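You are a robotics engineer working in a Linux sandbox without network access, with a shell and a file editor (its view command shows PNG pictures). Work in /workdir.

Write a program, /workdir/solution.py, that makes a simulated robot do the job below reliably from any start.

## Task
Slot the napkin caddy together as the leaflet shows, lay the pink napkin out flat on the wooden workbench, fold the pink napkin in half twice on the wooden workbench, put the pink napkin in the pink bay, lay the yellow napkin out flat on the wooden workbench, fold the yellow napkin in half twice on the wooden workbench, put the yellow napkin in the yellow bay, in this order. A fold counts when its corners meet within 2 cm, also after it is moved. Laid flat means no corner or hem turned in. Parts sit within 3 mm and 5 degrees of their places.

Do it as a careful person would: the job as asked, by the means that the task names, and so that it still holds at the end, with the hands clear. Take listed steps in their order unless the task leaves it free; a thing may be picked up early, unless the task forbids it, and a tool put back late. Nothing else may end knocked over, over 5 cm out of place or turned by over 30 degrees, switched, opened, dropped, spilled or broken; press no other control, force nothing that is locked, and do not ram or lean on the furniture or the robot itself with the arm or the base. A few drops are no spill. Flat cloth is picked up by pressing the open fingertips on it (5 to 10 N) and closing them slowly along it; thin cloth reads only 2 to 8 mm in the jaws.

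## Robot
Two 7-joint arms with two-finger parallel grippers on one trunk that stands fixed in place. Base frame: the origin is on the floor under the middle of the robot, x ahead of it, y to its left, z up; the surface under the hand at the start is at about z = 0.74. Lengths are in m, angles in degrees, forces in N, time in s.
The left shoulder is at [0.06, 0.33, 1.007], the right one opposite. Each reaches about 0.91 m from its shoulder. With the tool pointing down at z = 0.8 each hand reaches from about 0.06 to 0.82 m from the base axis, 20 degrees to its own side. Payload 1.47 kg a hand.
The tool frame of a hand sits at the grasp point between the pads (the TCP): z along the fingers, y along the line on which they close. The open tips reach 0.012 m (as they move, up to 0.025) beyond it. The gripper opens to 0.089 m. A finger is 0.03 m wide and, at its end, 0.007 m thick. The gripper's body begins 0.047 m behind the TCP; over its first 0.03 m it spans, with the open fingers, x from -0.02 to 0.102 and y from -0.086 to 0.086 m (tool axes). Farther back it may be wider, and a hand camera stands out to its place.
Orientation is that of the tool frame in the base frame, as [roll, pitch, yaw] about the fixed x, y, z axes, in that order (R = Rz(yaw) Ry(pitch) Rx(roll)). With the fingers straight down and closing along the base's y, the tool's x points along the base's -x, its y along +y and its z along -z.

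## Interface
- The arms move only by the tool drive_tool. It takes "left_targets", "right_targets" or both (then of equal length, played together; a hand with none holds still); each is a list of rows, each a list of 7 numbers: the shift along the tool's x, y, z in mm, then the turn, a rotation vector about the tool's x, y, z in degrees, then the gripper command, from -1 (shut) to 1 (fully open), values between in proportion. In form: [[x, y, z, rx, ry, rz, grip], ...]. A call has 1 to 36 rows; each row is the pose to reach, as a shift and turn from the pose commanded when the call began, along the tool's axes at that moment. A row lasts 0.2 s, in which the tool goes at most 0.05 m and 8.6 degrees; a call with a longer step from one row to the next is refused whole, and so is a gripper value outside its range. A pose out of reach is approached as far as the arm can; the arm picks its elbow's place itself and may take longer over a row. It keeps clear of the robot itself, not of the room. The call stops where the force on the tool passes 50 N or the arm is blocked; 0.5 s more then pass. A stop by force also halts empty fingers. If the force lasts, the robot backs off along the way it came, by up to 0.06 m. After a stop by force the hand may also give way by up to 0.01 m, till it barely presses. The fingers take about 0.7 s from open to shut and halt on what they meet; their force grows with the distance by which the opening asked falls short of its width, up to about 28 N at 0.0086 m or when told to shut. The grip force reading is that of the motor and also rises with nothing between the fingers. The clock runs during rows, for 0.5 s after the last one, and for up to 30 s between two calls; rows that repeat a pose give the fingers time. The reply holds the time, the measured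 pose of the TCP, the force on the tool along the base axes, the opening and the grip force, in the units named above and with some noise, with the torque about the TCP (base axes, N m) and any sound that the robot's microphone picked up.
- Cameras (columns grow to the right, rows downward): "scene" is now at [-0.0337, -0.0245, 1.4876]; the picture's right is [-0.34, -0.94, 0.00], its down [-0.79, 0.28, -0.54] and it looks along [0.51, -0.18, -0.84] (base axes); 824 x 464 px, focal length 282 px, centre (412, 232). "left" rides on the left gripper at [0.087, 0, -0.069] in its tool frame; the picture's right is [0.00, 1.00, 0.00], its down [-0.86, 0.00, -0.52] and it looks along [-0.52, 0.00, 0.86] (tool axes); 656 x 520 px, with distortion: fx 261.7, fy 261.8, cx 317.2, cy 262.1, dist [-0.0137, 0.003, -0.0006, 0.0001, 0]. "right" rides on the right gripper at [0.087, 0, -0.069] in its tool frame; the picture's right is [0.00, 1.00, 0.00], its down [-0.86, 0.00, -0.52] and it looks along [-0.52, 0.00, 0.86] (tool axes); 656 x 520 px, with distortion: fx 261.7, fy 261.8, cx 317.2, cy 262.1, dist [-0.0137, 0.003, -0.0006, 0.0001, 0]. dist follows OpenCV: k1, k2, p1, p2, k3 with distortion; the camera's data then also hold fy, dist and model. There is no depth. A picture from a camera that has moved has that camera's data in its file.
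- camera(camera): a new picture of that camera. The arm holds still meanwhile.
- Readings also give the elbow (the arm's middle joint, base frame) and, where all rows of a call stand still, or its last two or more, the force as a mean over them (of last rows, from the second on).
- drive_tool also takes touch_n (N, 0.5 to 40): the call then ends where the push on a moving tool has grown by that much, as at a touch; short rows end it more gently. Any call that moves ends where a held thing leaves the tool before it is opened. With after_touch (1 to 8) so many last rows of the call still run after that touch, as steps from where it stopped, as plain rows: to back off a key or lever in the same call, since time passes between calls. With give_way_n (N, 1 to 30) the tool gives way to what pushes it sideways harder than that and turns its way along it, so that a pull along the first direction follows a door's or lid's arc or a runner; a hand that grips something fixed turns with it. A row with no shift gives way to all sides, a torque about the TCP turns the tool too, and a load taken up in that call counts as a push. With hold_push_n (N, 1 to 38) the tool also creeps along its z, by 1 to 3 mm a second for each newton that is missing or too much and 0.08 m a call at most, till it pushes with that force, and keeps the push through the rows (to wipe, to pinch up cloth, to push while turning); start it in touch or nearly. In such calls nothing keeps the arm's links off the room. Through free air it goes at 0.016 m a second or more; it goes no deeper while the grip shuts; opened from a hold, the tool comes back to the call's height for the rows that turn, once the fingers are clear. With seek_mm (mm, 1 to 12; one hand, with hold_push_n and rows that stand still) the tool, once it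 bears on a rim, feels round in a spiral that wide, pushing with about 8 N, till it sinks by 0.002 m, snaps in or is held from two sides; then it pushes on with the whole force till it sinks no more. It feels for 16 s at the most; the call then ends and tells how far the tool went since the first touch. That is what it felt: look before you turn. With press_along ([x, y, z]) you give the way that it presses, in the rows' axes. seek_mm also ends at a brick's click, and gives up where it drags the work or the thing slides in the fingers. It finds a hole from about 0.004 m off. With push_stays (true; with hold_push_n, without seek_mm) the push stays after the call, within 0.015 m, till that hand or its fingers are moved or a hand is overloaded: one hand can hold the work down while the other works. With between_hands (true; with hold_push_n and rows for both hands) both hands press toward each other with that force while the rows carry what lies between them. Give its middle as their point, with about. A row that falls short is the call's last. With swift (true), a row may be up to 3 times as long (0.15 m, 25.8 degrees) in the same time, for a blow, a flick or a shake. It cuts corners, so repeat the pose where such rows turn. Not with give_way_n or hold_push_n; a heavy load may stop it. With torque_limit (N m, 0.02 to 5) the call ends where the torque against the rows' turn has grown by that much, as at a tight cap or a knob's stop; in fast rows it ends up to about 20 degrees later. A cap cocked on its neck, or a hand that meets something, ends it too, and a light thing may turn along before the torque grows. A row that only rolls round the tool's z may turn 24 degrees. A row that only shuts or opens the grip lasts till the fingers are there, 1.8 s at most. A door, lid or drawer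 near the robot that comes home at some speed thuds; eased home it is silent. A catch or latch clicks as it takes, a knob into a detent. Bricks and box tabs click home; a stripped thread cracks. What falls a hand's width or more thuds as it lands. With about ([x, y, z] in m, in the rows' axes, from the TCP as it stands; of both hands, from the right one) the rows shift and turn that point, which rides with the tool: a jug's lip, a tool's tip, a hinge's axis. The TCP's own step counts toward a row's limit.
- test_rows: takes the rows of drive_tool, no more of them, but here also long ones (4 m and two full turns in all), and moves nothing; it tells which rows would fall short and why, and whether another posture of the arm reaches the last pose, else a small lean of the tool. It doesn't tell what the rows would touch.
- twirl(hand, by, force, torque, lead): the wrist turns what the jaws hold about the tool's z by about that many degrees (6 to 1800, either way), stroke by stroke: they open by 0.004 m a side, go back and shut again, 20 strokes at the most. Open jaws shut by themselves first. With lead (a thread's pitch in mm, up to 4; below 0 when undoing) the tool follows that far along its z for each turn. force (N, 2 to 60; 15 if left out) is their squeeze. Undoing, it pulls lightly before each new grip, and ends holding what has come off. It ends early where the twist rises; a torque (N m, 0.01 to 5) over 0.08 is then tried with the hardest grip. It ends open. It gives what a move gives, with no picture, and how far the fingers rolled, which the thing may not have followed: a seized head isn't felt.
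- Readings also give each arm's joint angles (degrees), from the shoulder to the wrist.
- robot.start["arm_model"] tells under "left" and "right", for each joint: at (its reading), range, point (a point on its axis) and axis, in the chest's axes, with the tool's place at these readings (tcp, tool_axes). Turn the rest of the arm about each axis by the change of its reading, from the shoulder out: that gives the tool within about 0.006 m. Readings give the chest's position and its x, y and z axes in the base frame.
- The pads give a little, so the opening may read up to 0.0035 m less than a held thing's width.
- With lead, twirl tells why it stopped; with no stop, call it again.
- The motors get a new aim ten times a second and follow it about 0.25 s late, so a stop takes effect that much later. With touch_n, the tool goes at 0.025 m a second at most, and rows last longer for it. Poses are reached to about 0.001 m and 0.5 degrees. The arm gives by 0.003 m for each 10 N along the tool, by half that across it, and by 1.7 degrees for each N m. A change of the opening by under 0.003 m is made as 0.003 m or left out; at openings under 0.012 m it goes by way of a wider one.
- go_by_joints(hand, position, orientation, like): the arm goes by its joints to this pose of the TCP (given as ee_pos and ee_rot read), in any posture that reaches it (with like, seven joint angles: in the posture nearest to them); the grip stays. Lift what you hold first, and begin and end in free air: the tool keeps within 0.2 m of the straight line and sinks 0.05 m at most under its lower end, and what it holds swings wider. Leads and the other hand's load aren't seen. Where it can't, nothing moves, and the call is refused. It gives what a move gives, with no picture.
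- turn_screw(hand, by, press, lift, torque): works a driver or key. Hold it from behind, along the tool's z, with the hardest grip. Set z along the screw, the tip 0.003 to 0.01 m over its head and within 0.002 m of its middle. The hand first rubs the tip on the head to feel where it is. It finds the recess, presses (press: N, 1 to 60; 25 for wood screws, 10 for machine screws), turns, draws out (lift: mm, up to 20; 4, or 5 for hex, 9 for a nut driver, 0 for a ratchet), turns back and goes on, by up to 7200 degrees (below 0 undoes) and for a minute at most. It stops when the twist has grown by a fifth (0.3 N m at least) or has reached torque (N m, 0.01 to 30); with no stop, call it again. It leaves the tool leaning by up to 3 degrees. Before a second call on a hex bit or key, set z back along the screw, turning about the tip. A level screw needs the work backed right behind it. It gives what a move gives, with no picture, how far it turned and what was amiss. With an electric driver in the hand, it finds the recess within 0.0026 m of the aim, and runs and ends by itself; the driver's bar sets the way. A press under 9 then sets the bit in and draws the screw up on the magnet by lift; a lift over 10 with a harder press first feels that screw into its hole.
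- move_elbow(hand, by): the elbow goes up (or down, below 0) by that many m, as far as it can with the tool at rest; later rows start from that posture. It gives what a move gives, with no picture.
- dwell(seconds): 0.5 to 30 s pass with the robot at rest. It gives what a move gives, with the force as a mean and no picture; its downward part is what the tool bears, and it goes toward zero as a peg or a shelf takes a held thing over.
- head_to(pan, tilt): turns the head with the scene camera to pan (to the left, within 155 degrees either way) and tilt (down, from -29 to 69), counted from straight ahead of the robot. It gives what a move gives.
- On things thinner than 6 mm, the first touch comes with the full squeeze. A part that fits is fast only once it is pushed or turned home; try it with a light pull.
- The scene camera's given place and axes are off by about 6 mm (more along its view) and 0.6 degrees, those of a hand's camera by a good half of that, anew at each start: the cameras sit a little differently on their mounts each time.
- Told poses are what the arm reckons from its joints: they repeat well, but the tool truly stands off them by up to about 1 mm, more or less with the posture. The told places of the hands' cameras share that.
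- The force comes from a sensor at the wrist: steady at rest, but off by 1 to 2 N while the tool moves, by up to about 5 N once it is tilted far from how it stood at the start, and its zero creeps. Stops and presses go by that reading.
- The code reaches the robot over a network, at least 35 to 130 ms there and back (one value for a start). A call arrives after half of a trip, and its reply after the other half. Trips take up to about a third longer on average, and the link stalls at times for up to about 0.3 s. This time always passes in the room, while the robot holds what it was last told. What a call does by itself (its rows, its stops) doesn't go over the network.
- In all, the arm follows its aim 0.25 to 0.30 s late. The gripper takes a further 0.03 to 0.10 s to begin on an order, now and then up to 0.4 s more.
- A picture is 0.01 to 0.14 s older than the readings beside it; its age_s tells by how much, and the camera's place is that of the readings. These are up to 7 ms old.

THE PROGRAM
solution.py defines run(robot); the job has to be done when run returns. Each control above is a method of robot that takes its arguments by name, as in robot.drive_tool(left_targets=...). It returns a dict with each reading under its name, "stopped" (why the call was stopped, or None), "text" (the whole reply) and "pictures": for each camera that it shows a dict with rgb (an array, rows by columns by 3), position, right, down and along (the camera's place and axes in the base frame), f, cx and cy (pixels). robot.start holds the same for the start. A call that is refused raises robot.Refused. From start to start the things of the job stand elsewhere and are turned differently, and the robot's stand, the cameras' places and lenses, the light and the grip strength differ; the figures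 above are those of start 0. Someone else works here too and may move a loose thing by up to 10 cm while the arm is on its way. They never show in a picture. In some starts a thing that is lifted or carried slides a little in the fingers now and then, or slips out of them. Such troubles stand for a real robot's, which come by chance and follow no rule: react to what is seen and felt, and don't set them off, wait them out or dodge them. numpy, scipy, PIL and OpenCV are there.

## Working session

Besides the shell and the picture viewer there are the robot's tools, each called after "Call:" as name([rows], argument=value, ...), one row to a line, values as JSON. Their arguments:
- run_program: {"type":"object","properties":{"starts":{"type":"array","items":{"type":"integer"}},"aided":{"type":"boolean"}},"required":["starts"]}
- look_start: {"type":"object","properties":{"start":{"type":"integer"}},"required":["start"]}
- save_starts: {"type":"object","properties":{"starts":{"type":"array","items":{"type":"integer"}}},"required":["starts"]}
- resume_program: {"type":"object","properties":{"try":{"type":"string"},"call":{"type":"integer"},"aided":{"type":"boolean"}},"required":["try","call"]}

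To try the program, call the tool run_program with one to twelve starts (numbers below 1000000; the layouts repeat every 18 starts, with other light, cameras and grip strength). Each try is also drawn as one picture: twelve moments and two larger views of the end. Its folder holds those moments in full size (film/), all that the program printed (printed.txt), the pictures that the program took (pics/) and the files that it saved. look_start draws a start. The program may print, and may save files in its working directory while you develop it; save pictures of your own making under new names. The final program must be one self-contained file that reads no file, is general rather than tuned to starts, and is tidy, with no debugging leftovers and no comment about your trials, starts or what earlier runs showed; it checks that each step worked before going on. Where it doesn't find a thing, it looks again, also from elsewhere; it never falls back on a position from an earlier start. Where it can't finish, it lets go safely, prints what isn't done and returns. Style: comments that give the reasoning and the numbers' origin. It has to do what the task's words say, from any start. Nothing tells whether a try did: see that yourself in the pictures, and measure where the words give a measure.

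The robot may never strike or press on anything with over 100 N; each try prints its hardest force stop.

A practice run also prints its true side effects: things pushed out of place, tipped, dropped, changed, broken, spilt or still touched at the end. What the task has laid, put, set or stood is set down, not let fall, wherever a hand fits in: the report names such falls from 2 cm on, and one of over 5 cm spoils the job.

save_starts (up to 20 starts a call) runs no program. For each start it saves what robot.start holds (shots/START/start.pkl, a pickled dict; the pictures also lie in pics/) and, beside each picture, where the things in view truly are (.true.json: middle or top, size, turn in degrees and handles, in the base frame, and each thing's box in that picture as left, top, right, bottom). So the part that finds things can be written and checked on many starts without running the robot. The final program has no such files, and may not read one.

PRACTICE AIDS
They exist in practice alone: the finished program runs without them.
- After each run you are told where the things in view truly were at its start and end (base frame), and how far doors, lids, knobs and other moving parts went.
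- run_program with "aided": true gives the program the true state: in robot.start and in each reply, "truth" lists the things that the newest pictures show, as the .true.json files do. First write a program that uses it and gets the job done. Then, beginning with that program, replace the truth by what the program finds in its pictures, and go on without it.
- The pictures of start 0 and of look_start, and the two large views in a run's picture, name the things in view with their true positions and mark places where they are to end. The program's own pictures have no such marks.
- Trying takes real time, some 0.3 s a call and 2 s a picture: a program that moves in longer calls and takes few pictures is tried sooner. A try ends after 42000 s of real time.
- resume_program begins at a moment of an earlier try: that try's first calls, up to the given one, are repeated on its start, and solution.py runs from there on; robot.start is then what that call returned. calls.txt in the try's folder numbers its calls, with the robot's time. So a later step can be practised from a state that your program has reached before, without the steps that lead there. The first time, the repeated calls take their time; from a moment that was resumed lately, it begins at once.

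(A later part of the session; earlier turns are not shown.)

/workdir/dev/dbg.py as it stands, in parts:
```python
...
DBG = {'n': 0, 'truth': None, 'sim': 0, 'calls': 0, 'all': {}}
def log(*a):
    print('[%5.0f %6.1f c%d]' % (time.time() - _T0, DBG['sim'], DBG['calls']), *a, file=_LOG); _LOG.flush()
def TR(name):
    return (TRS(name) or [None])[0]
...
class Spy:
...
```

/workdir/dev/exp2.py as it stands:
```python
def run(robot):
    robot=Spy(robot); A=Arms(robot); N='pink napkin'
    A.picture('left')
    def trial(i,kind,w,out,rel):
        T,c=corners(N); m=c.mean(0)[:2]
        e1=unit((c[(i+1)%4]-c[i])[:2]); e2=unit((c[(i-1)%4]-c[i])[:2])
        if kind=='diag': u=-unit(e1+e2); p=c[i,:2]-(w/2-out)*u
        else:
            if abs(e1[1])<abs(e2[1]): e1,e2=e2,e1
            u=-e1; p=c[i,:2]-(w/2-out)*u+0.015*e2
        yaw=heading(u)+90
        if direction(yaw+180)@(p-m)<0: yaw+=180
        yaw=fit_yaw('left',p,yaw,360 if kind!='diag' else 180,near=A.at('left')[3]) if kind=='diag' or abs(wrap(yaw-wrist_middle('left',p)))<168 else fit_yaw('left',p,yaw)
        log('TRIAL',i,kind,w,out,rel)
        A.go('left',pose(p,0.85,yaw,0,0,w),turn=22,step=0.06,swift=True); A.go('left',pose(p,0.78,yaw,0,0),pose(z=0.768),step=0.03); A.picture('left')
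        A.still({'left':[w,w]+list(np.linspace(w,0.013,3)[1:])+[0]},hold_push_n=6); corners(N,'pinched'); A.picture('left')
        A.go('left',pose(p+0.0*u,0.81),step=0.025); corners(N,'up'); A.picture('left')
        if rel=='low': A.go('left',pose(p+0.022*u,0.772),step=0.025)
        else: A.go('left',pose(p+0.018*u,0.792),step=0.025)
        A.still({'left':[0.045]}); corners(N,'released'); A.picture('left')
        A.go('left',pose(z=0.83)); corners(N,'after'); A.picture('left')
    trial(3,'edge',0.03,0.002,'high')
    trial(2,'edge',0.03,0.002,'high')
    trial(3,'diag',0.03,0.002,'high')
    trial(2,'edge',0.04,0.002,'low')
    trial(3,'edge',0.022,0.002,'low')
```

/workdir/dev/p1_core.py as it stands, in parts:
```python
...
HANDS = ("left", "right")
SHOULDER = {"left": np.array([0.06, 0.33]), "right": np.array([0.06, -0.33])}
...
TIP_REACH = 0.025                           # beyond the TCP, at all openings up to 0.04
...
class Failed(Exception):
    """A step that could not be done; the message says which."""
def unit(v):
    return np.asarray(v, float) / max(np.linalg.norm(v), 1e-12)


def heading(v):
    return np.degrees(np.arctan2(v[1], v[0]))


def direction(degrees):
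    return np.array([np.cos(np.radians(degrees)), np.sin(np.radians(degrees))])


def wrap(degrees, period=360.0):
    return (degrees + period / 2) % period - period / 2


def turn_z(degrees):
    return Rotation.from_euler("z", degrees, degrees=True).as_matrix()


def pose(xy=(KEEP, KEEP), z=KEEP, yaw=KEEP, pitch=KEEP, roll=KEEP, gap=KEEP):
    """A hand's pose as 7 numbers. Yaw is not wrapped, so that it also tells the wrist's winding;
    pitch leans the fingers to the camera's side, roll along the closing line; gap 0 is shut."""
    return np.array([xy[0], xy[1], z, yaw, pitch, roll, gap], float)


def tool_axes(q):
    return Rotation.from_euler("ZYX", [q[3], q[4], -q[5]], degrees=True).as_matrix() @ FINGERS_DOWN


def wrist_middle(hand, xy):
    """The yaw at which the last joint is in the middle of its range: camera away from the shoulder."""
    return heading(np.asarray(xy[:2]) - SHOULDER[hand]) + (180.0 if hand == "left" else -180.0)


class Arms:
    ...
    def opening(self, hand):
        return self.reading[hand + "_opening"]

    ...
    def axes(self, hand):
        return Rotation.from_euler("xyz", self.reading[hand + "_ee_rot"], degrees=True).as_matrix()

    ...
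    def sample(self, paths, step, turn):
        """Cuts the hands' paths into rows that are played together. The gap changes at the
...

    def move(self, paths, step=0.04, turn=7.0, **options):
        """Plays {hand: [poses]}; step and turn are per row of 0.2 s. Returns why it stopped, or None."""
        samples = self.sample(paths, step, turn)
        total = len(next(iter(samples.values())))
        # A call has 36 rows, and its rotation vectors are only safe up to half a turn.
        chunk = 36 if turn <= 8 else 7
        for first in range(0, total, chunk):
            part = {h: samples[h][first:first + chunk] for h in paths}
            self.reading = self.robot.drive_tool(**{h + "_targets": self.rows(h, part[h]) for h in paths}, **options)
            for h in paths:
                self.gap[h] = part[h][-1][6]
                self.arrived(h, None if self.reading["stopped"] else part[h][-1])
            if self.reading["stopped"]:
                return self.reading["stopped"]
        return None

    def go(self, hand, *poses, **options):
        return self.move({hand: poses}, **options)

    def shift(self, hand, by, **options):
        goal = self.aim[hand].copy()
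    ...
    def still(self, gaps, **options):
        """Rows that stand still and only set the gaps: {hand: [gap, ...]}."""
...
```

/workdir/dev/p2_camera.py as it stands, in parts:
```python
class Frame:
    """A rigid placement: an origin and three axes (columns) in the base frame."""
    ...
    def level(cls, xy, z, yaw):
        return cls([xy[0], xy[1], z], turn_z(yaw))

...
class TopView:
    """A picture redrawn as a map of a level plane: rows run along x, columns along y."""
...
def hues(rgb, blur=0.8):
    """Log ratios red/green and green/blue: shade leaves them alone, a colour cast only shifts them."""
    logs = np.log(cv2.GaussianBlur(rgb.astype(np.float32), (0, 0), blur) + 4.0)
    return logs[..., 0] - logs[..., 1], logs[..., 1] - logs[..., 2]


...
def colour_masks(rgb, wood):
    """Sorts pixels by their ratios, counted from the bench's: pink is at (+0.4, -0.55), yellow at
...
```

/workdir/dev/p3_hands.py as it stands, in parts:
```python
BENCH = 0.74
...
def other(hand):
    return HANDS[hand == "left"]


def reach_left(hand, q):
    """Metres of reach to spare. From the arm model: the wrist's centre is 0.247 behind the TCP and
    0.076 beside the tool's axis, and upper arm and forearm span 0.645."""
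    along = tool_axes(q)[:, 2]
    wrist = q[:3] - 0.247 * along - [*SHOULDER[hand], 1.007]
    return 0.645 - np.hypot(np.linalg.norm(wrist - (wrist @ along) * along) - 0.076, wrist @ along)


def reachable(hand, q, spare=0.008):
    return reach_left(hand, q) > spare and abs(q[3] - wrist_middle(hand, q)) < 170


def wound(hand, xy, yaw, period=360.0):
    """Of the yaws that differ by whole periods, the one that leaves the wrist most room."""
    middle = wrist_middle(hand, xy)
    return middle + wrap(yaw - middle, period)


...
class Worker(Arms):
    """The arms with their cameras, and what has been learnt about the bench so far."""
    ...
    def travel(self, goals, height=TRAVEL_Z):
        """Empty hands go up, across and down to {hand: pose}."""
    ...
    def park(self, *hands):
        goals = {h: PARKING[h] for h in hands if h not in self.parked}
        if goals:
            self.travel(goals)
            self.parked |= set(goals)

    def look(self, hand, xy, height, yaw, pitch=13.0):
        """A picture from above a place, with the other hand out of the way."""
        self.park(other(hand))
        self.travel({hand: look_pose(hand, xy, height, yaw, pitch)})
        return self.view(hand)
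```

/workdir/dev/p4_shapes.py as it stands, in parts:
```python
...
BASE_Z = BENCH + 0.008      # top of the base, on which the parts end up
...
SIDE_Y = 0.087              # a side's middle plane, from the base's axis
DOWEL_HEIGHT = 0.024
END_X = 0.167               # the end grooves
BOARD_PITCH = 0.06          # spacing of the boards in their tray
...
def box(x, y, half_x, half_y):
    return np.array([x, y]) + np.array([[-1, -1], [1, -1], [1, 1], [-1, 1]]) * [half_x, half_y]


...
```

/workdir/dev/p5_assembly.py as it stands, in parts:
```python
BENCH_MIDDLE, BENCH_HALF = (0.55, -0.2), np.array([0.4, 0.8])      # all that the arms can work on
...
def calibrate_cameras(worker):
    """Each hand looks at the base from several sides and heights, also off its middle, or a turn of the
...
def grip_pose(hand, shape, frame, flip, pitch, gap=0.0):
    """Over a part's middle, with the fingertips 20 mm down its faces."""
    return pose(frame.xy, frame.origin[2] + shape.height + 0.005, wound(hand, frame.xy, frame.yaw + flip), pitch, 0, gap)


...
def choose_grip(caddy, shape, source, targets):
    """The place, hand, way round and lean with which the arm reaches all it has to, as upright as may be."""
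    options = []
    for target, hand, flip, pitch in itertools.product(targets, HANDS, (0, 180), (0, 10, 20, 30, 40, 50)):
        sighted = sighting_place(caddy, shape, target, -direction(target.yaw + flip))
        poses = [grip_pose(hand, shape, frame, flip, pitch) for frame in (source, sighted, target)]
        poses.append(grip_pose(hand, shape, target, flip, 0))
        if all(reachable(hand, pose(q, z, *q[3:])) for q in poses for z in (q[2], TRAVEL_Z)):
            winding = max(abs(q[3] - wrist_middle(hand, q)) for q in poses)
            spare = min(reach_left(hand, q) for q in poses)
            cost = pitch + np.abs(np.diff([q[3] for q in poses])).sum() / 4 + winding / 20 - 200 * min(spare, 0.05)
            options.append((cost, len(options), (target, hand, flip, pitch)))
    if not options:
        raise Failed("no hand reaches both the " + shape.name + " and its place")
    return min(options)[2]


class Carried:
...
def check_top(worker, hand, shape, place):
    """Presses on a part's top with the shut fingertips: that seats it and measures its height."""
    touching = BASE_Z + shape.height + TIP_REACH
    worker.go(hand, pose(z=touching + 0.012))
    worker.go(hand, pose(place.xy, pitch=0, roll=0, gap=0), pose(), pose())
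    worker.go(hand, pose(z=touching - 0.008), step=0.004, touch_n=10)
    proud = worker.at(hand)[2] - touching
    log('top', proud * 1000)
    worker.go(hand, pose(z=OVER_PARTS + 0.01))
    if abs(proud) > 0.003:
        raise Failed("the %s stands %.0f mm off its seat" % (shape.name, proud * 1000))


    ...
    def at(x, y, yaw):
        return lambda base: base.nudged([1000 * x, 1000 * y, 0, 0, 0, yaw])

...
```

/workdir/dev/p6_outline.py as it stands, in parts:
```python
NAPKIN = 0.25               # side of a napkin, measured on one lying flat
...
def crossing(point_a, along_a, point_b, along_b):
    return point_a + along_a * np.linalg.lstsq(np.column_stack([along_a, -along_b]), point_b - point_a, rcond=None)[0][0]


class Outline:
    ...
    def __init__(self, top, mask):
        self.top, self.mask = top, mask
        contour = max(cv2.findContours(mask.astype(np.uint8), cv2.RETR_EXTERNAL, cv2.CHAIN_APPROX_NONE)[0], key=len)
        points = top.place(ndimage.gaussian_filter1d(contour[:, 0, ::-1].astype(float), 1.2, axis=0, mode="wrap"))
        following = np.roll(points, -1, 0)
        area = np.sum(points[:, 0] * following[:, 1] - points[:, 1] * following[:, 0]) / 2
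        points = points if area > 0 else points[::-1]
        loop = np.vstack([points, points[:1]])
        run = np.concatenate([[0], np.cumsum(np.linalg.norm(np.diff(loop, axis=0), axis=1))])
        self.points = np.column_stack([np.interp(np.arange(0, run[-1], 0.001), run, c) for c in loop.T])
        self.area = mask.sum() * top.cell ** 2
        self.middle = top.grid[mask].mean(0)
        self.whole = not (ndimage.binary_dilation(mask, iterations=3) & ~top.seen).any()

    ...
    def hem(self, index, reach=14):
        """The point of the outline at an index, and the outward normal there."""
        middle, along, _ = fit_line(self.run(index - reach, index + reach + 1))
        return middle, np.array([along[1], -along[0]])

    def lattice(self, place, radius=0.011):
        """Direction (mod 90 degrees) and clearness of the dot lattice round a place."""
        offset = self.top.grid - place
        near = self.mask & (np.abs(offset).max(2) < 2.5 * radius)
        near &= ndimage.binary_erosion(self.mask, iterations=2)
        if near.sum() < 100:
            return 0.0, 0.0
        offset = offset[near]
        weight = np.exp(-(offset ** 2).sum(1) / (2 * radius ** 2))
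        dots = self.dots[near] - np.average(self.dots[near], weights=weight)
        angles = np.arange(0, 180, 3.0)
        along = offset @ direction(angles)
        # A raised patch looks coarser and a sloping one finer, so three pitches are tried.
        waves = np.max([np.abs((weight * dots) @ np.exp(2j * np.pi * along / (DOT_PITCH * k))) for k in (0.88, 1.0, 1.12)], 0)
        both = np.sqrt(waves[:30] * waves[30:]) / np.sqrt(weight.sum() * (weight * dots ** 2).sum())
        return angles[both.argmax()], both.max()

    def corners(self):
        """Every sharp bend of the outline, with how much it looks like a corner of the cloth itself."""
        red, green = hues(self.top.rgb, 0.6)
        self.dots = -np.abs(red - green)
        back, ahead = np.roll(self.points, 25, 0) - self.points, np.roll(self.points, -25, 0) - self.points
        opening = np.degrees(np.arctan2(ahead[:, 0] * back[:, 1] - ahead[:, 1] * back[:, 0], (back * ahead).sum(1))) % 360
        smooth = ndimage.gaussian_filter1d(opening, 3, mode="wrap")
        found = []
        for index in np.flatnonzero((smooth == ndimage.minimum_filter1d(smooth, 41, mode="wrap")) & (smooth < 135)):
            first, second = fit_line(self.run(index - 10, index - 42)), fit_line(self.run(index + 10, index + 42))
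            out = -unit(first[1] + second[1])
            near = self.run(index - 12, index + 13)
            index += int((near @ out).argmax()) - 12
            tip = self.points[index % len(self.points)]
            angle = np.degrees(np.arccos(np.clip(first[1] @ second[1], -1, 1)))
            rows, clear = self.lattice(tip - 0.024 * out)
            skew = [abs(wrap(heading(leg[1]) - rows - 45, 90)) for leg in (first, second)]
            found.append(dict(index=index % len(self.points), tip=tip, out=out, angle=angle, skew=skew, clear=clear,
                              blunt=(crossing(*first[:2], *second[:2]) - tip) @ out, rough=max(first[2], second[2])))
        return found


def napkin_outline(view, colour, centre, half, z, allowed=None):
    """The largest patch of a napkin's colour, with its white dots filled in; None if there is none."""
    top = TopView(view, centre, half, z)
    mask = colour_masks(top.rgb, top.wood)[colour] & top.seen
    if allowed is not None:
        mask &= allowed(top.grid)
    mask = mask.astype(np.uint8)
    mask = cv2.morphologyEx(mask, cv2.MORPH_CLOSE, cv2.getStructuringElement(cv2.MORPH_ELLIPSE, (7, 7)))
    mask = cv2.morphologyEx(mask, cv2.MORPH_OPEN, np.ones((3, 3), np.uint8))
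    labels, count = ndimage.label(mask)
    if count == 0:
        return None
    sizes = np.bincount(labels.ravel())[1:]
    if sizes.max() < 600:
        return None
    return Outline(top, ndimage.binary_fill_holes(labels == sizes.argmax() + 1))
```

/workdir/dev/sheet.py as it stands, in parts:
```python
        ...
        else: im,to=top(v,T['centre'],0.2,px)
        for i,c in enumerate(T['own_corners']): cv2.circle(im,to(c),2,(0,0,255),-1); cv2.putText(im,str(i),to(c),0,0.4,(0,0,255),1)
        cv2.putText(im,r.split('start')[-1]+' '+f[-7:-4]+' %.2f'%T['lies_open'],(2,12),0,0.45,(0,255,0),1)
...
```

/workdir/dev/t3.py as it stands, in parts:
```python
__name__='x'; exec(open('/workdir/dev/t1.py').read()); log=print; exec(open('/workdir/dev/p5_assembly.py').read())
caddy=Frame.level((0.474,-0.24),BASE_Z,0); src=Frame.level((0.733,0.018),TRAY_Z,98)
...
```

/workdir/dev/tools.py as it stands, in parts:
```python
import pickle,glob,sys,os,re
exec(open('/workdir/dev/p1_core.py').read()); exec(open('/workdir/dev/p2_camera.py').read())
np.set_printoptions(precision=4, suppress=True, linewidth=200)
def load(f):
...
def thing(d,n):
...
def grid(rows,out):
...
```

View /workdir/dev/v2.png

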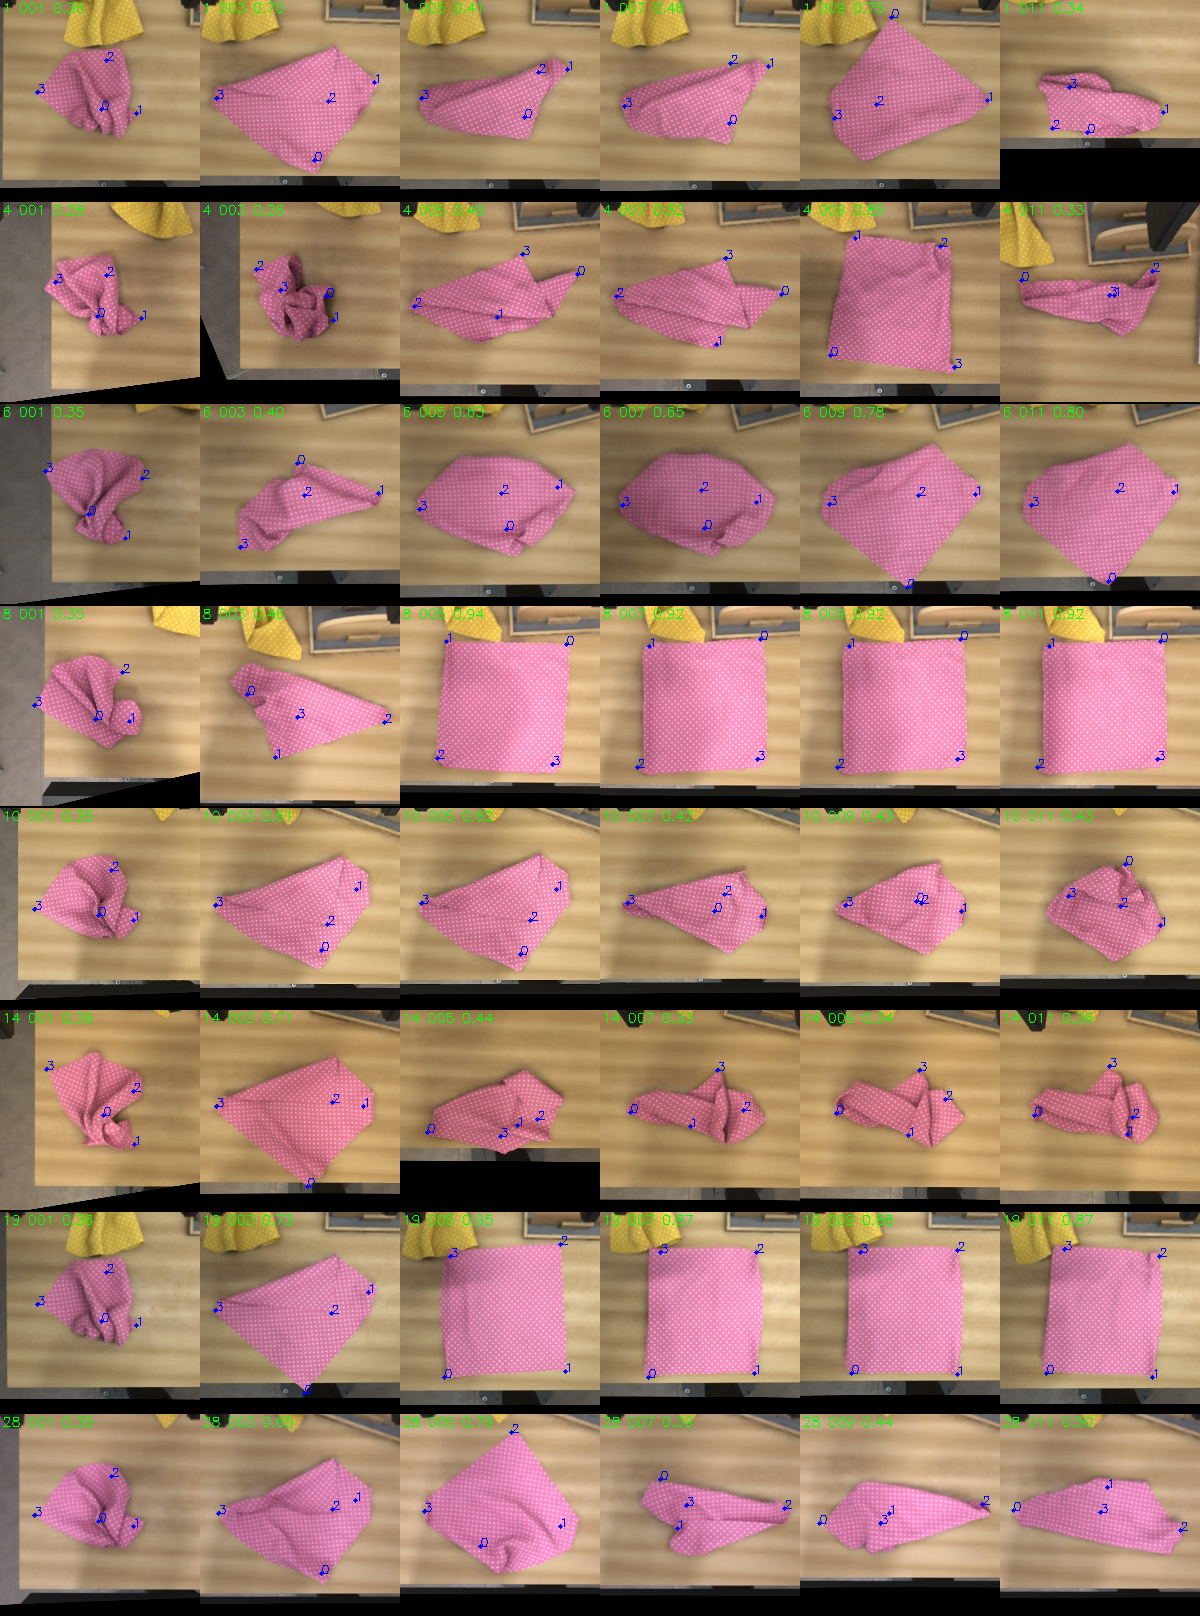

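View /workdir/dev/v.png

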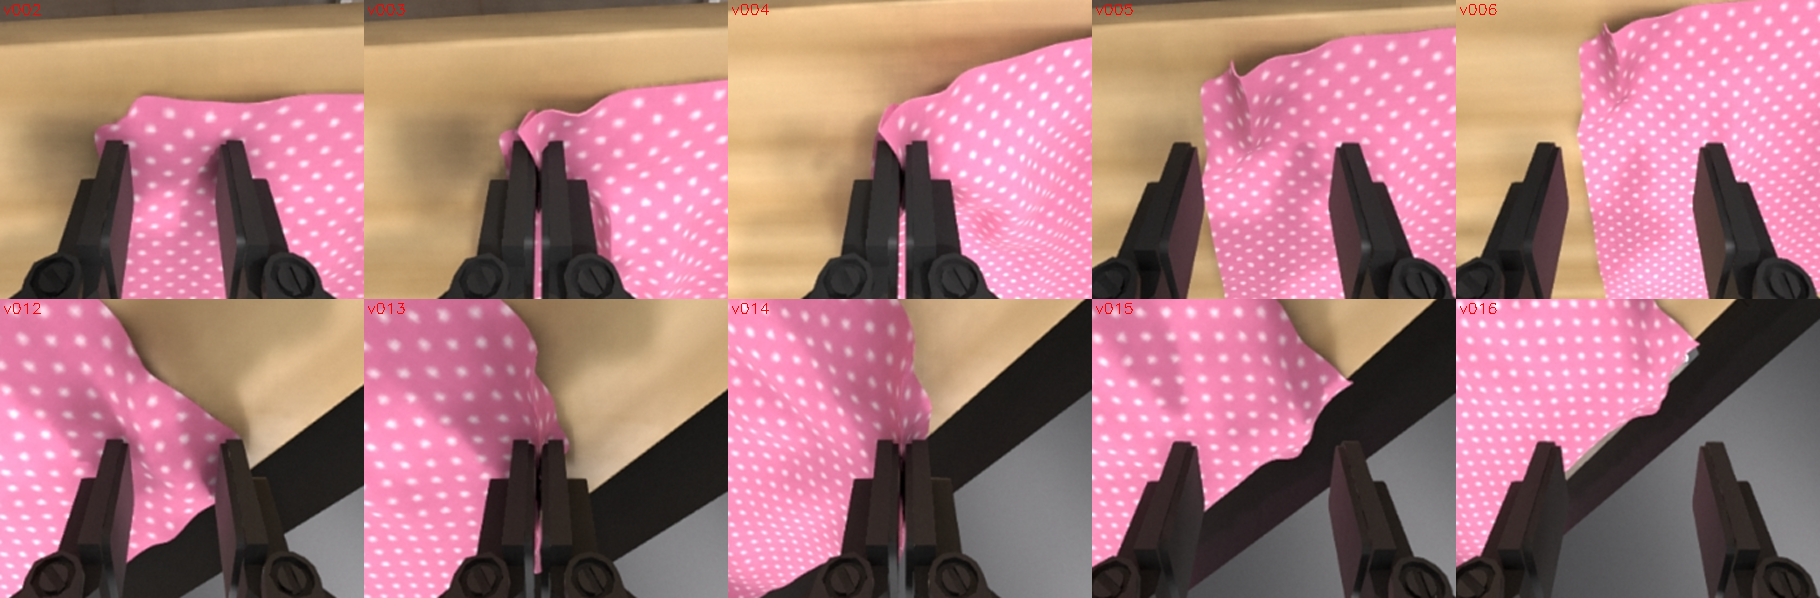

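```bash
cd /workdir/dev; python3 - <<'EOF'
s=open('p4_shapes.py').read()
s=s.replace("DOWEL_HEIGHT = 0.024\n","DOWEL_HEIGHT = 0.022        # where a dowel's tip has its full width\n")
open('p4_shapes.py','w').write(s)
s=open('p3_hands.py').read()
s=s.replace('''def reachable(hand, q, spare=0.008):
    return reach_left(hand, q) > spare and abs(q[3] - wrist_middle(hand, q)) < 170
''','''def room_left(hand, q):
    """Metres to spare toward the shoulder: the elbow folds no further than to 0.18 from it at the
    bench's level, and to 0.12 at 0.3 above."""
    wrist = q[:2] - 0.247 * tool_axes(q)[:2, 2]
    return np.linalg.norm(wrist - SHOULDER[hand]) - np.interp(q[2], (0.766, 1.05), (0.18, 0.12))


def reachable(hand, q, room=0.005):
    return reach_left(hand, q) > 0.008 and room_left(hand, q) > room and abs(q[3] - wrist_middle(hand, q)) < 168
''')
open('p3_hands.py','w').write(s)
s=open('p5_assembly.py').read()
s=s.replace('''        poses.append(grip_pose(hand, shape, target, flip, 0))
''','')
s=s.replace("if all(reachable(hand, pose(q, z, *q[3:])) for q in poses","if all(reachable(hand, pose(q, z, *q[3:]), 0.04) for q in poses")
s=s.replace('''    worker.go(hand, pose(z=touching + 0.012))
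    worker.go(hand, pose(place.xy, pitch=0, roll=0, gap=0), pose(), pose())
''','''    worker.go(hand, pose(z=touching + 0.02))
    upright = pose(place.xy, touching + 0.012, worker.aim[hand][3], 0, 0, 0.03)
    if not reachable(hand, upright):
        worker.park(hand)
        hand = other(hand)
        upright[3] = wound(hand, place.xy, place.yaw, 180)
    worker.travel({hand: upright})
    worker.still({hand: [0]})
''')
open('p5_assembly.py','w').write(s)
s=open('p1_core.py').read()
s=s.replace('''                return self.reading["stopped"]
        return None
''','''                return self.reading["stopped"]
        # After a press the commanded pose lies some mm inside the work, so the next move falls short once.
        ends = {h: [samples[h][-1]] for h in paths}
        if again and not options and any(np.linalg.norm(self.aim[h][:3] - ends[h][0][:3]) > 0.003 for h in paths):
            return self.move(ends, again=False)
        return None
''').replace("def move(self, paths, step=0.04, turn=7.0, **options):","def move(self, paths, step=0.04, turn=7.0, again=True, **options):")
open('p1_core.py','w').write(s)
s=open('p6_outline.py').read()
s=s.replace('''        self.whole = not''','''        red, green = hues(top.rgb, 0.6)
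        self.dots = -np.abs(red - green)
        self.whole = not''').replace('''        red, green = hues(self.top.rgb, 0.6)
        self.dots = -np.abs(red - green)
        back''','''        back''').replace("sizes.max() < 600:","sizes.max() < least / top.cell ** 2:").replace("z, allowed=None):","z, allowed=None, cell=0.001, least=0.005):").replace("top = TopView(view, centre, half, z)\n","top = TopView(view, centre, half, z, cell)\n")
s=s.replace('''    def lattice(''','''    def rectangle(self):
        """The rectangle that the outline follows, with each side on the median of its stretch of
        outline. Returns its corners, anticlockwise, and how far each is from the cloth."""
        corners = cv2.boxPoints(cv2.minAreaRect(self.points.astype(np.float32) * 1000)).astype(float) / 1000
        corners = corners[np.argsort([heading(c - self.middle) for c in corners])]
        sides = []
        for a, b in zip(corners, np.roll(corners, -1, 0)):
            along, length = unit(b - a), np.linalg.norm(b - a)
            offset = self.points - a
            run, depth = offset @ along, offset @ [-along[1], along[0]]
            near = (np.abs(run / length - 0.5) < 0.38) & (depth < 0.03)
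            if near.sum() < 20:
                sides.append((a, along))
                continue
            line = cv2.fitLine(self.points[near].astype(np.float32) * 1000, cv2.DIST_L1, 0, 0.01, 0.001).ravel()
            sides.append((line[2:] / 1000, line[:2]))
        corners = np.array([crossing(*sides[k - 1], *sides[k]) for k in range(4)])
        return corners, cKDTree(self.points).query(corners)[0]

    def lattice(''')
open('p6_outline.py','w').write(s)
EOF
cat > p7_cloth.py <<'EOF'


CLOTH_Z = BENCH + 0.002
PRESSED_Z = BENCH + TIP_REACH + 0.001      # the TCP while the fingertips stand on the cloth
PINCH_GAP = 0.03
PINCH_DEPTH = PINCH_GAP - 0.002            # of cloth that ends up between the pads
PAR = {}


def off_caddy(worker):
    def allowed(places):
        local = np.abs((places - worker.caddy.xy) @ worker.caddy.axes[:2, :2])
        return (local[..., 0] > 0.19) | (local[..., 1] > 0.1)
    return allowed


def napkin_places(worker, colour):
    """Where a napkin may be: where it was left, else as the head sees it, else as the hands see it from high up."""
    if colour in worker.last_seen:
        yield worker.last_seen[colour]
    worker.park(*HANDS)
    views = itertools.chain([worker.view("scene")], (worker.look(h, xy, 0.5, wound(h, xy, 180)) for h, xy in NAPKIN_LOOKOUTS))
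    for view in views:
        outline = napkin_outline(view, colour, BENCH_MIDDLE, BENCH_HALF + [0.05, 0.1], CLOTH_Z, off_caddy(worker), 0.003)
        if outline is not None:
            yield outline.middle


NAPKIN_LOOKOUTS = [("left", (0.4, 0.25)), ("left", (0.65, 0.25)), ("right", (0.45, -0.25))]


def see_napkin(worker, colour, height=0.4):
    for xy in napkin_places(worker, colour):
        for extra in (0, 0.04, 0.1):
            hand = "left" if xy[1] > -0.25 else "right"
            view = worker.look(hand, xy, height + extra, wound(hand, xy, 180))
            outline = napkin_outline(view, colour, xy, 0.3, CLOTH_Z, off_caddy(worker))
            if outline is None:
                break
            xy = worker.last_seen[colour] = outline.middle
            if outline.whole:
                state(colour, 'seen area %.3f' % (outline.area / NAPKIN ** 2))
                return outline
    raise Failed("the " + colour + " napkin was not found")


class Space:
    """A stretch of bare bench along its near edge: the edge's x, the x at which it ends, the y of its middle."""

    def __init__(self, edge, end, y):
        self.edge, self.end, self.y = edge, end, y
        self.depth = end - edge
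        self.far_hem = min(edge + NAPKIN + 0.015, end - 0.018)
        self.middle = np.array([self.far_hem - NAPKIN / 2, y])


def find_space(worker, top, colours):
    """The deepest stretch in which only napkins of these colours lie, and that both hands can work on."""
    masks = colour_masks(top.rgb, top.wood)
    free = np.any([masks[c] & off_caddy(worker)(top.grid) for c in colours] + [masks["wood"]], 0) & top.seen
    free = ndimage.binary_closing(free, iterations=3)
    xs, ys = top.grid[:, 0, 0], top.grid[0, :, 1]
    options = []
    for y in ys[::5]:
        runs, count = ndimage.label(free[:, np.abs(ys - y) < NAPKIN / 2 + 0.02].mean(1) > 0.97)
        if count == 0:
            continue
        run = xs[runs == np.bincount(runs)[1:].argmax() + 1]
        space = Space(run[0], run[-1] - 0.012, y)       # a tray's wooden rim passes for bench
        poses = [(h, pose((x, y + side * 0.11), z, side * 270, 0, 0, 0)) for h, side in zip(HANDS, (1, -1))
                 for x, z in ((space.edge - 0.03, 0.93), (space.edge + 0.03, PRESSED_Z), (space.far_hem, PRESSED_Z))]
        if all(reachable(h, q) and clear_of_caddy(worker, q) for h, q in poses):
            options.append((min(space.depth, 0.285) - 0.02 * abs(y - worker.caddy.xy[1] - 0.36), len(options), space))
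    return max(options)[2] if options else None


def clear_of_caddy(worker, q):
    """The gripper's body reaches 0.102 to the camera's side; low down it must stay off the caddy."""
    body = q[:2] + box(-0.04, 0, 0.075, 0.06) @ turn_z(q[3])[:2, :2].T
    return q[2] > 0.87 or off_caddy(worker)(body).all()


def make_space(worker, colour):
    """Finds room to spread a napkin; the other one is laid farther back if it is in the way."""
    second = "yellow" if colour == "pink" else "pink"
    for attempt in range(4):
        xy = np.array([0.4, worker.caddy.xy[1] + 0.36])
        top = TopView(worker.look("left", xy, 0.5, 180), xy, np.array([0.3, 0.4]), BENCH, 0.002)
        space, best = find_space(worker, top, [colour]), find_space(worker, top, [colour, second])
        log('SPACE', space and vars(space), best and vars(best))
        if best is None or best.depth < NAPKIN:
            break
        if space is not None and (space.depth > min(best.depth, 0.285) - 0.004 or attempt == 3 and space.depth > NAPKIN):
            return space
        outline = see_napkin(worker, second)
        place, normal = outline.hem(outline.points[:, 0].argmin())
        yaw = wound("left", place, heading(normal) + 90, 180)
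        if pinch(worker, {"left": (place, normal, yaw)}):
            back = np.array([best.edge + 0.4, place[1] + 0.03])
            worker.go("left", pose((place + back) / 2, 0.86), pose(back, 0.81), step=0.03)
        let_go(worker, ["left"])
    raise Failed("there is no room on the bench to spread the " + colour + " napkin")


def pinch(worker, spots, gap=PINCH_GAP, layers=1):
    """Each hand takes a loop of cloth at its {hand: (place on the edge, outward normal, yaw)}. The outer
    finger starts beside the cloth and sweeps in while the inner one stays, so that nothing is dragged."""
    worker.park(*(h for h in HANDS if h not in spots))
    order = sorted(spots, key=lambda h: h in worker.parked)
    starts = {h: pose(spots[h][0] - (gap / 2 - 0.002) * spots[h][1], 0.80, spots[h][2], 0, 0, gap) for h in order}
    worker.travel(starts)
    worker.move({h: [pose(z=PRESSED_Z + 0.002 * layers)] for h in spots}, step=0.02)
    gaps = [gap, gap, *np.linspace(gap, 0.013, 3)[1:], 0, 0]
    worker.move({h: [pose(starts[h][:2] - (gap - g) / 2 * spots[h][1], gap=g) for g in gaps] for h in spots}, hold_push_n=6)
    log('PINCH', [worker.opening(h) for h in spots])
    return all(worker.opening(h) > 0.0015 for h in spots)


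def let_go(worker, hands):
    worker.still({h: [0.05] for h in hands})
    worker.move({h: [pose(z=max(worker.aim[h][2], 0.88))] for h in hands})


def lay_by_corner(worker, outline, space, chance):
    """Hangs the napkin by its likeliest corner, so that it falls open, and draws it out along the bench."""
    options = []
    for corner in outline.corners():
        for hand, way in itertools.product(HANDS, (1, -1)):
            yaw = wound(hand, corner["tip"], heading(corner["out"]) + 90, 180)
            q = pose(corner["tip"], PRESSED_Z, yaw, 0, 0, 0)
            turn = wrap(90 * way - heading(corner["out"]))
            end = pose(space.middle + [0.01, way * 0.13], 0.785, yaw + turn, 0, 0, 0)
            begin = pose(end[:2] - [0, way * 0.4], 1.12, yaw + turn, 0, 0, 0)
            if all(reachable(hand, p) and clear_of_caddy(worker, p) for p in (q, begin, end)) and corner["tip"][0] > space.edge + 0.01:
                score = corner_score(corner) + 4 * np.linalg.norm(corner["tip"] - outline.middle) - abs(turn) / 500
                options.append((score + chance.normal(0, 0.1) + 0.1 * (hand == "left"), len(options), hand, corner, yaw, begin, end))
    if not options:
        raise Failed("no hand reaches the napkin")
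    _, _, hand, corner, yaw, begin, end = max(options)
    log('ONE', hand, corner['tip'], corner['angle'], corner['skew'], yaw, end[3] - yaw)
    if pinch(worker, {hand: (corner["tip"], corner["out"], yaw)}, 0.036):
        def on_way(share, z):
            return pose(begin[:2] + share * (end[:2] - begin[:2]), z)
        worker.go(hand, pose(outline.middle, 0.97), pose(z=1.12), begin, step=0.045)
        worker.go(hand, on_way(0.3, 1.06), on_way(0.55, 0.96), on_way(0.8, 0.85), end, step=0.04)
    let_go(worker, [hand])
    return space.middle


def corner_score(corner, leg=None):
    """1 for a right angle whose legs run as hems do, at 45 degrees to the dots; less for other bends."""
    sharp = np.clip((135 - corner["angle"]) / 35, 0, 1)
    hems = np.exp(-(np.array(corner["skew"]) / 16) ** 2)
    return sharp * (0.2 + 0.4 * (hems.mean() if leg is None else hems[leg]) + 0.4 * hems.prod() * (corner["angle"] > 65))


def spot_beside(outline, corner, way):
    """The first place along the edge from a corner where the inner finger would stand on the cloth."""
    for along in range(16, 70, 3):
        place, normal = outline.hem(corner["index"] + way * along, 11)
        finger = place - (PINCH_DEPTH + 0.003) * normal + np.linspace(-0.012, 0.012, 7)[:, None] * [-normal[1], normal[0]]
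        if outline.top.sample(outline.mask, finger).mean() > 0.7:
            break
    return place, normal


def hands_apart(poses):
    """True if neither the grippers with their cameras nor a gripper and the other arm come too close."""
    share = np.linspace(0, 1, 12)[:, None]
    body = {h: q[:2] - 0.087 * share * direction(q[3]) for h, q in poses.items()}
    arm = {h: SHOULDER[h] + share * (q[:2] - SHOULDER[h]) for h, q in poses.items()}
    return all(cKDTree(body[h]).query(body[other(h)])[0].min() > 0.1 and cKDTree(arm[h]).query(poses[other(h)][:2])[0] > 0.125
               for h in HANDS)


def abreast(middle, z, width, yaws, turn=0.0):
    """Both hands side by side, the left one on the left; turned as a pair by an angle."""
    return {h: pose(middle + side * width / 2 * direction(90 + turn), z, yaws[h] + turn, 0, 0, 0) for h, side in zip(HANDS, (1, -1))}


def pair_plans(worker, space, ends):
    """The ways in which the hands can take two places and bring them abreast, each with a cost."""
    for (left, right), flips in itertools.product((ends, ends[::-1]), itertools.product((90, -90), repeat=2)):
        turn, width = wrap(heading(left[0] - right[0]) - 90), np.linalg.norm(left[0] - right[0])
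        spots = {h: (*end, wound(h, end[0], heading(end[1]) + flip)) for h, end, flip in zip(HANDS, (left, right), flips)}
        yaws = {h: spots[h][2] - turn - wrap(spots[h][2] - turn - 90, 180) for h in HANDS}
        stages = [{h: pose(spots[h][0], PRESSED_Z, spots[h][2], 0, 0, 0) for h in HANDS},
                  abreast(np.array([space.edge - 0.03, space.y]), 0.93, width, yaws),
                  abreast(np.array([space.far_hem, space.y]), 0.785, width, yaws)]
        if abs(turn) < 125 and all(hands_apart(s) and all(reachable(h, s[h]) and clear_of_caddy(worker, s[h]) for h in HANDS) for s in stages):
            inward = (wrap(yaws["left"]) > 0) + (wrap(yaws["right"]) < 0)
            yield abs(turn) / 400 + 0.1 * inward, spots, yaws, turn


def best_pair(worker, outline, space, chance):
    """Two bends of the outline that are most like the ends of one hem, and how to take them."""
    options = []
    for a, b in itertools.permutations(outline.corners(), 2):
        length = np.linalg.norm(a["tip"] - b["tip"])
        way_round = 0.001 * ((b["index"] - a["index"]) % len(outline.points))
        ends = spot_beside(outline, a, 1), spot_beside(outline, b, -1)
        if not 0.15 < length < 0.32 or way_round > 1.3 * length or min(end[0][0] for end in ends) < space.edge + 0.004:
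            continue
        score = corner_score(a, 1) + corner_score(b, 0) + 0.6 * np.exp(-((length - 0.245) / 0.02) ** 2) - (way_round / length - 1)
        for cost, *plan in pair_plans(worker, space, ends):
            options.append((score - cost + chance.normal(0, 0.05), len(options), score, plan))
    return max(options)[2:] if options else (0, None)


def lay_by_pair(worker, outline, space, spots, yaws, turn):
    """Hangs the napkin between both hands in front of the bench and draws it in over the edge, which
    sweeps the lower hem out. Lowered onto the bench instead, that hem would roll under."""
    log('TWO', spots, yaws, turn, 'FLIP' if direction(heading(spots['left'][1]) - turn)[0] < 0 else 'STRAIGHT')
    if pinch(worker, spots):
        places = [worker.aim[h][:2] for h in HANDS]
        middle, width = (places[0] + places[1]) / 2, np.linalg.norm(places[0] - places[1]) - 0.004
        over = np.array([space.edge + 0.1, space.y])
        steps = int(abs(turn) / 15) + 1
        path = [abreast((middle + outline.middle) / 2, 0.88, width, yaws, turn), abreast(outline.middle, 1.05, width, yaws, turn)]
        path += [abreast(outline.middle + k / steps * (over - outline.middle), 1.05, width, yaws, turn * (1 - k / steps)) for k in range(1, steps + 1)]
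        worker.move({h: [q[h] for q in path] for h in HANDS}, step=0.045)
        wide = abreast(over, 1.05, 0.34, yaws)
        worker.move({h: [wide[h]] for h in HANDS}, step=0.004, touch_n=2)
        width = worker.at("left")[1] - worker.at("right")[1] - 0.005
        log('WIDTH', width)
        path = [abreast(np.array([x, space.y]), z, width, yaws) for x, z in (
            (space.edge - 0.03, 1.05), (space.edge - 0.03, 1.05), (space.edge - 0.03, 0.93), (space.edge + 0.03, 0.86),
            (space.edge + 0.12, 0.80), (space.far_hem - PINCH_DEPTH, PAR['rel']))]
        worker.move({h: [q[h] for q in path] for h in HANDS}, step=0.03)
        peek(worker, 'left')
    let_go(worker, HANDS)
    return space.middle


def flat_corners(outline):
    """The corners of a napkin that lies flat, or None."""
    corners, gaps = outline.rectangle()
    sides = np.linalg.norm(corners - np.roll(corners, 1, 0), axis=1)
    log('RECT', (sides * 1000).round(0), (gaps * 1000).round(0), round(outline.area / NAPKIN ** 2, 3))
    return corners if np.abs(sides - NAPKIN).max() < 0.008 and gaps.max() < 0.01 and outline.area > 0.96 * NAPKIN ** 2 else None


def lay_flat(worker, colour, space, chance):
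    by_corner = False
    for _ in range(PAR['lays']):
        outline = see_napkin(worker, colour)
        corners = flat_corners(outline)
        if corners is not None:
            return corners
        score, plan = best_pair(worker, outline, space, chance)
        log('PAIR', score)
        by_corner = plan is None or score < (0.3 if by_corner else 1.0)
        worker.last_seen[colour] = lay_by_corner(worker, outline, space, chance) if by_corner else lay_by_pair(worker, outline, space, *plan)
    raise Failed("the " + colour + " napkin could not be laid flat")


def side_facing(corners, way):
    """Turns the list of corners so that the first two are the ends of the side that faces a way."""
    return np.roll(corners, -((corners + np.roll(corners, -1, 0)) @ way).argmax(), 0)


def fold_over(worker, spots, targets, layers):
    if pinch(worker, spots, layers=layers):
        arch = ((0.12, 0.45), (0.28, 0.85), (0.5, 1), (0.72, 0.85), (0.9, 0.5))
        starts = {h: worker.aim[h][:2] for h in spots}
        worker.move({h: [*(pose(starts[h] + t * (targets[h] - starts[h]), PRESSED_Z + PAR['arch'] * up) for t, up in arch),
                         pose(targets[h], PRESSED_Z + PAR['drop'])] for h in spots}, step=0.025)
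        for h in spots:
            peek(worker, h)
    let_go(worker, list(spots))


def first_fold(worker, corners):
    far_right, far_left, near_left, near_right = side_facing(corners, [1, 0])
    along = unit(far_left - far_right)
    out = np.array([along[1], -along[0]])
    spots = {"left": (far_left - 0.016 * along, out, heading(along) + 180), "right": (far_right + 0.016 * along, out, heading(along) - 360)}
    targets = {"left": near_left - 0.016 * along + PINCH_DEPTH * out, "right": near_right + 0.016 * along + PINCH_DEPTH * out}
    fold_over(worker, spots, targets, 1)


def second_fold(worker, corners):
    left_far, left_near, right_near, right_far = side_facing(corners, [0, 1])
    place, target = left_near + PAR['at'] * (left_far - left_near), right_near + PAR['at'] * (right_far - right_near)
    out = unit(place - target)
    fold_over(worker, {"left": (place, out, wound("left", place, heading(out) + 90, 180))}, {"left": target + PINCH_DEPTH * out}, 2)
EOF
cat >> dbg.py <<'EOF'
def state(colour, tag=''):
    T = TR(colour + ' napkin'); fresh = any(t['name'] == colour + ' napkin' for t in DBG['truth'] or [])
    if T:
        c = np.array(T['own_corners']); d = [int(1000 * np.linalg.norm(c[i] - c[j])) for i, j in ((0, 1), (1, 2), (2, 3), (3, 0), (0, 2), (1, 3))]
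        log('STATE', tag, 'open', T['lies_open'], 'top', T['top_z'], 'd', d, c.tolist(), '' if fresh else 'STALE')
def peek(worker, cam):
    worker.view(cam); state(DBG['colour'], 'peek')
EOF
cat > exp8.py <<'EOF'
def run(robot):
    robot=Spy(robot); w=Worker(robot); chance=np.random.default_rng(int(robot.start['pictures']['scene']['f']*1000)); DBG['colour']=colour='pink'
    PAR.update(lays=7,rel=chance.choice([0.778,0.79]),arch=chance.choice([0.06,0.085]),drop=chance.choice([0.012,0.022]),at=chance.choice([0.35,0.5])); log('PAR',PAR)
    try:
        calibrate_cameras(w); space=make_space(w,colour)
        c=lay_flat(w,colour,space,chance); first_fold(w,c)
        o=see_napkin(w,colour,0.3); flat_corners(o); second_fold(w,o.rectangle()[0])
        o=see_napkin(w,colour,0.3); flat_corners(o)
    except Failed as e: print('FAILED',e)
EOF
./build.sh p1_core.py p2_camera.py p3_hands.py p4_shapes.py p5_assembly.py p6_outline.py p7_cloth.py dbg.py exp8.py
cat > lib.py <<'EOF'
__name__='x'; exec(open('/workdir/dev/t1.py').read()); log=lambda *a:None; state=peek=log
for p in ('p5_assembly','p6_outline','p7_cloth'): exec(open(f'/workdir/dev/{p}.py').read())
class W: pass
EOF
cat > t5.py <<'EOF'
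exec(open('/workdir/dev/lib.py').read())
rows=[];ch=np.random.default_rng(0)
for r in (1,4,6,10,14,28):
    row=[]
    for n in (1,3,5,7,9,11):
        d=load(f'runs/007_start{r}/v{n:03d}.png'); T=thing(d,'pink napkin')
        b={1:(.258,-.36),4:(.258,-.36),6:(.258,-.36),10:(.208,-.31),14:(.308,-.31),28:(.208,-.31)}[r]
        w=W(); w.caddy=Frame.level((b[0]+.215,b[1]+.07),BASE_Z,0); sp=Space(b[0],b[0]+.29,b[1]+.43)
        t=time.time(); o=napkin_outline(d['view'],'pink',T['centre'],0.3,CLOTH_Z,off_caddy(w)); s,plan=best_pair(w,o,sp,ch); f=flat_corners(o)
        im,to=top(d['view'],T['centre'],0.2,220)
        for c in T['own_corners']: cv2.circle(im,to(c),2,(0,0,255),-1)
        for c in o.corners(): cv2.putText(im,'%.1f'%corner_score(c),to(c['tip']),0,0.4,(0,0,0),1)
        if plan:
            for h,(p,nn,yaw) in plan[0].items():
                col=(255,0,0) if h=='left' else (0,255,0); cv2.line(im,to(p),to(p-0.03*nn),col,2); cv2.line(im,to(p),to(p-0.087*direction(yaw)),col,1)
        cv2.putText(im,'%.2f %s %.1fs'%(s,plan and int(plan[2]),time.time()-t),(2,12),0,0.45,(255,255,255),1); row.append(im)
    rows.append(row)
grid(rows,'dev/v.png')
EOF
cd ..; python3 dev/t5.py
```

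```text
(no output)
```

View /workdir/dev/v.png

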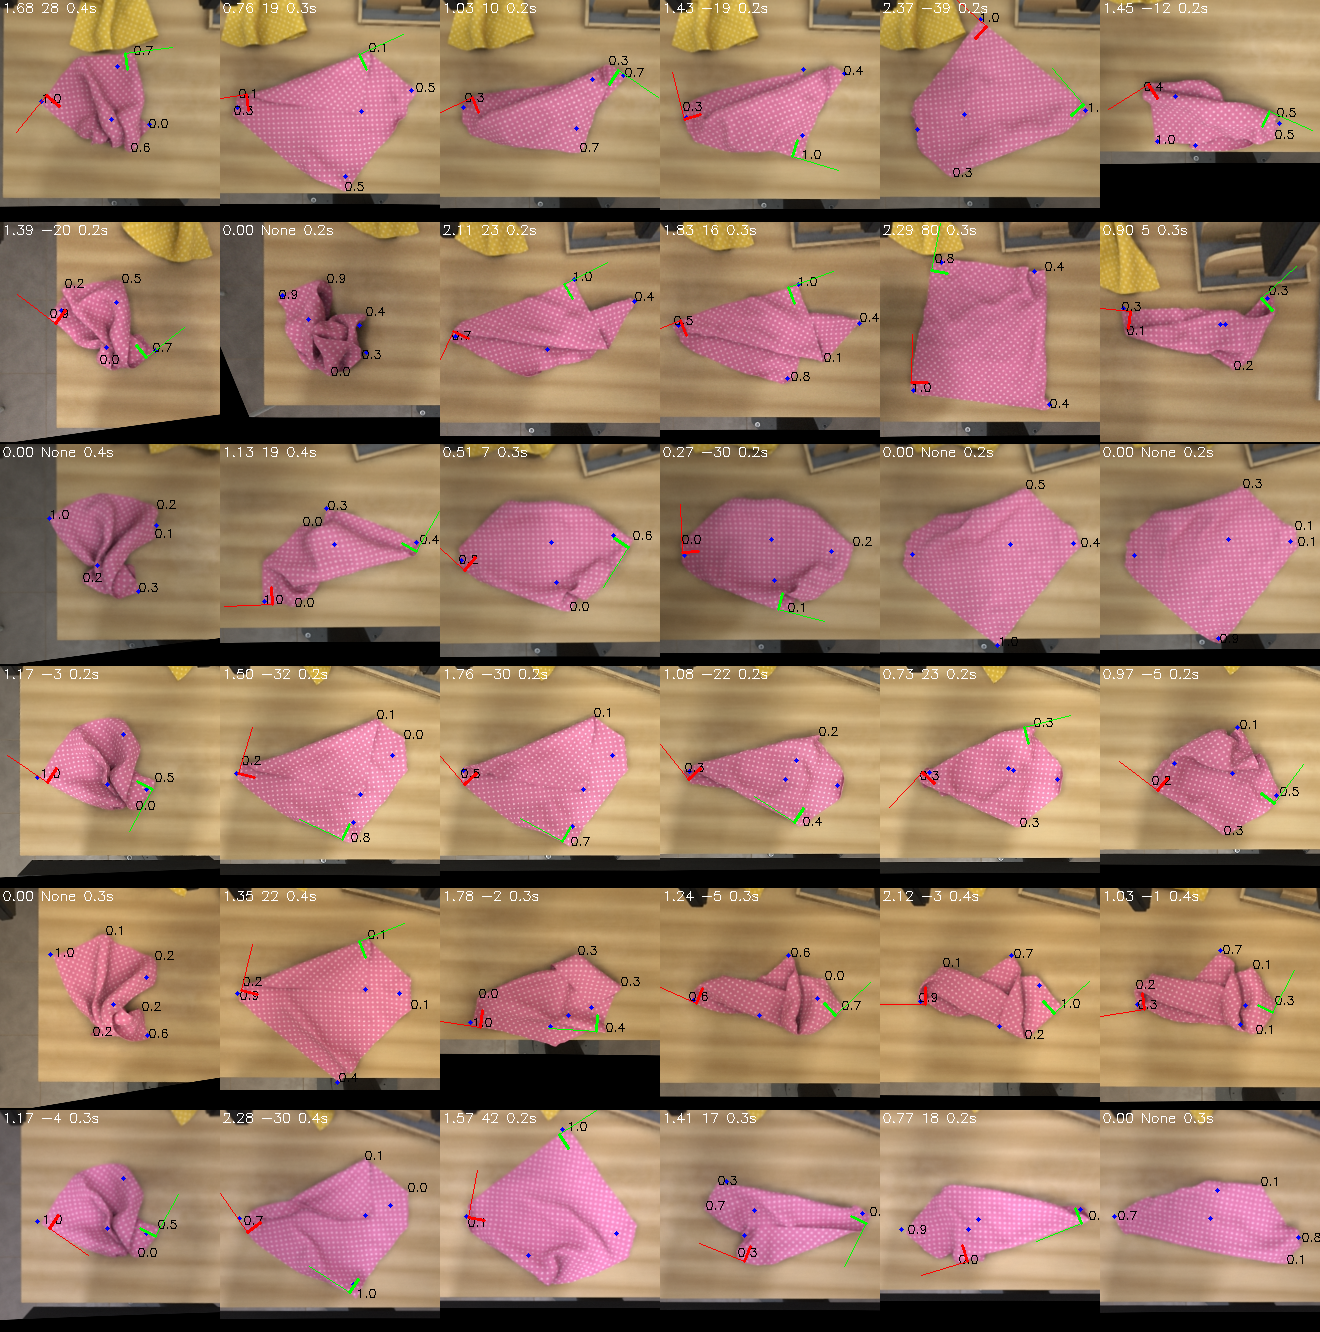

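```bash
cd /workdir/dev; python3 - <<'EOF'
s=open('p7_cloth.py').read()
s=s.replace("by_corner = plan is None or score < (0.3 if by_corner else 1.0)","by_corner = plan is None or score < (0.3 if by_corner else 2.0 if outline.area < 0.42 * NAPKIN ** 2 else 0.9)")
open('p7_cloth.py','w').write(s)
EOF
./build.sh p1_core.py p2_camera.py p3_hands.py p4_shapes.py p5_assembly.py p6_outline.py p7_cloth.py dbg.py exp8.py
```

```text
(no output)
```

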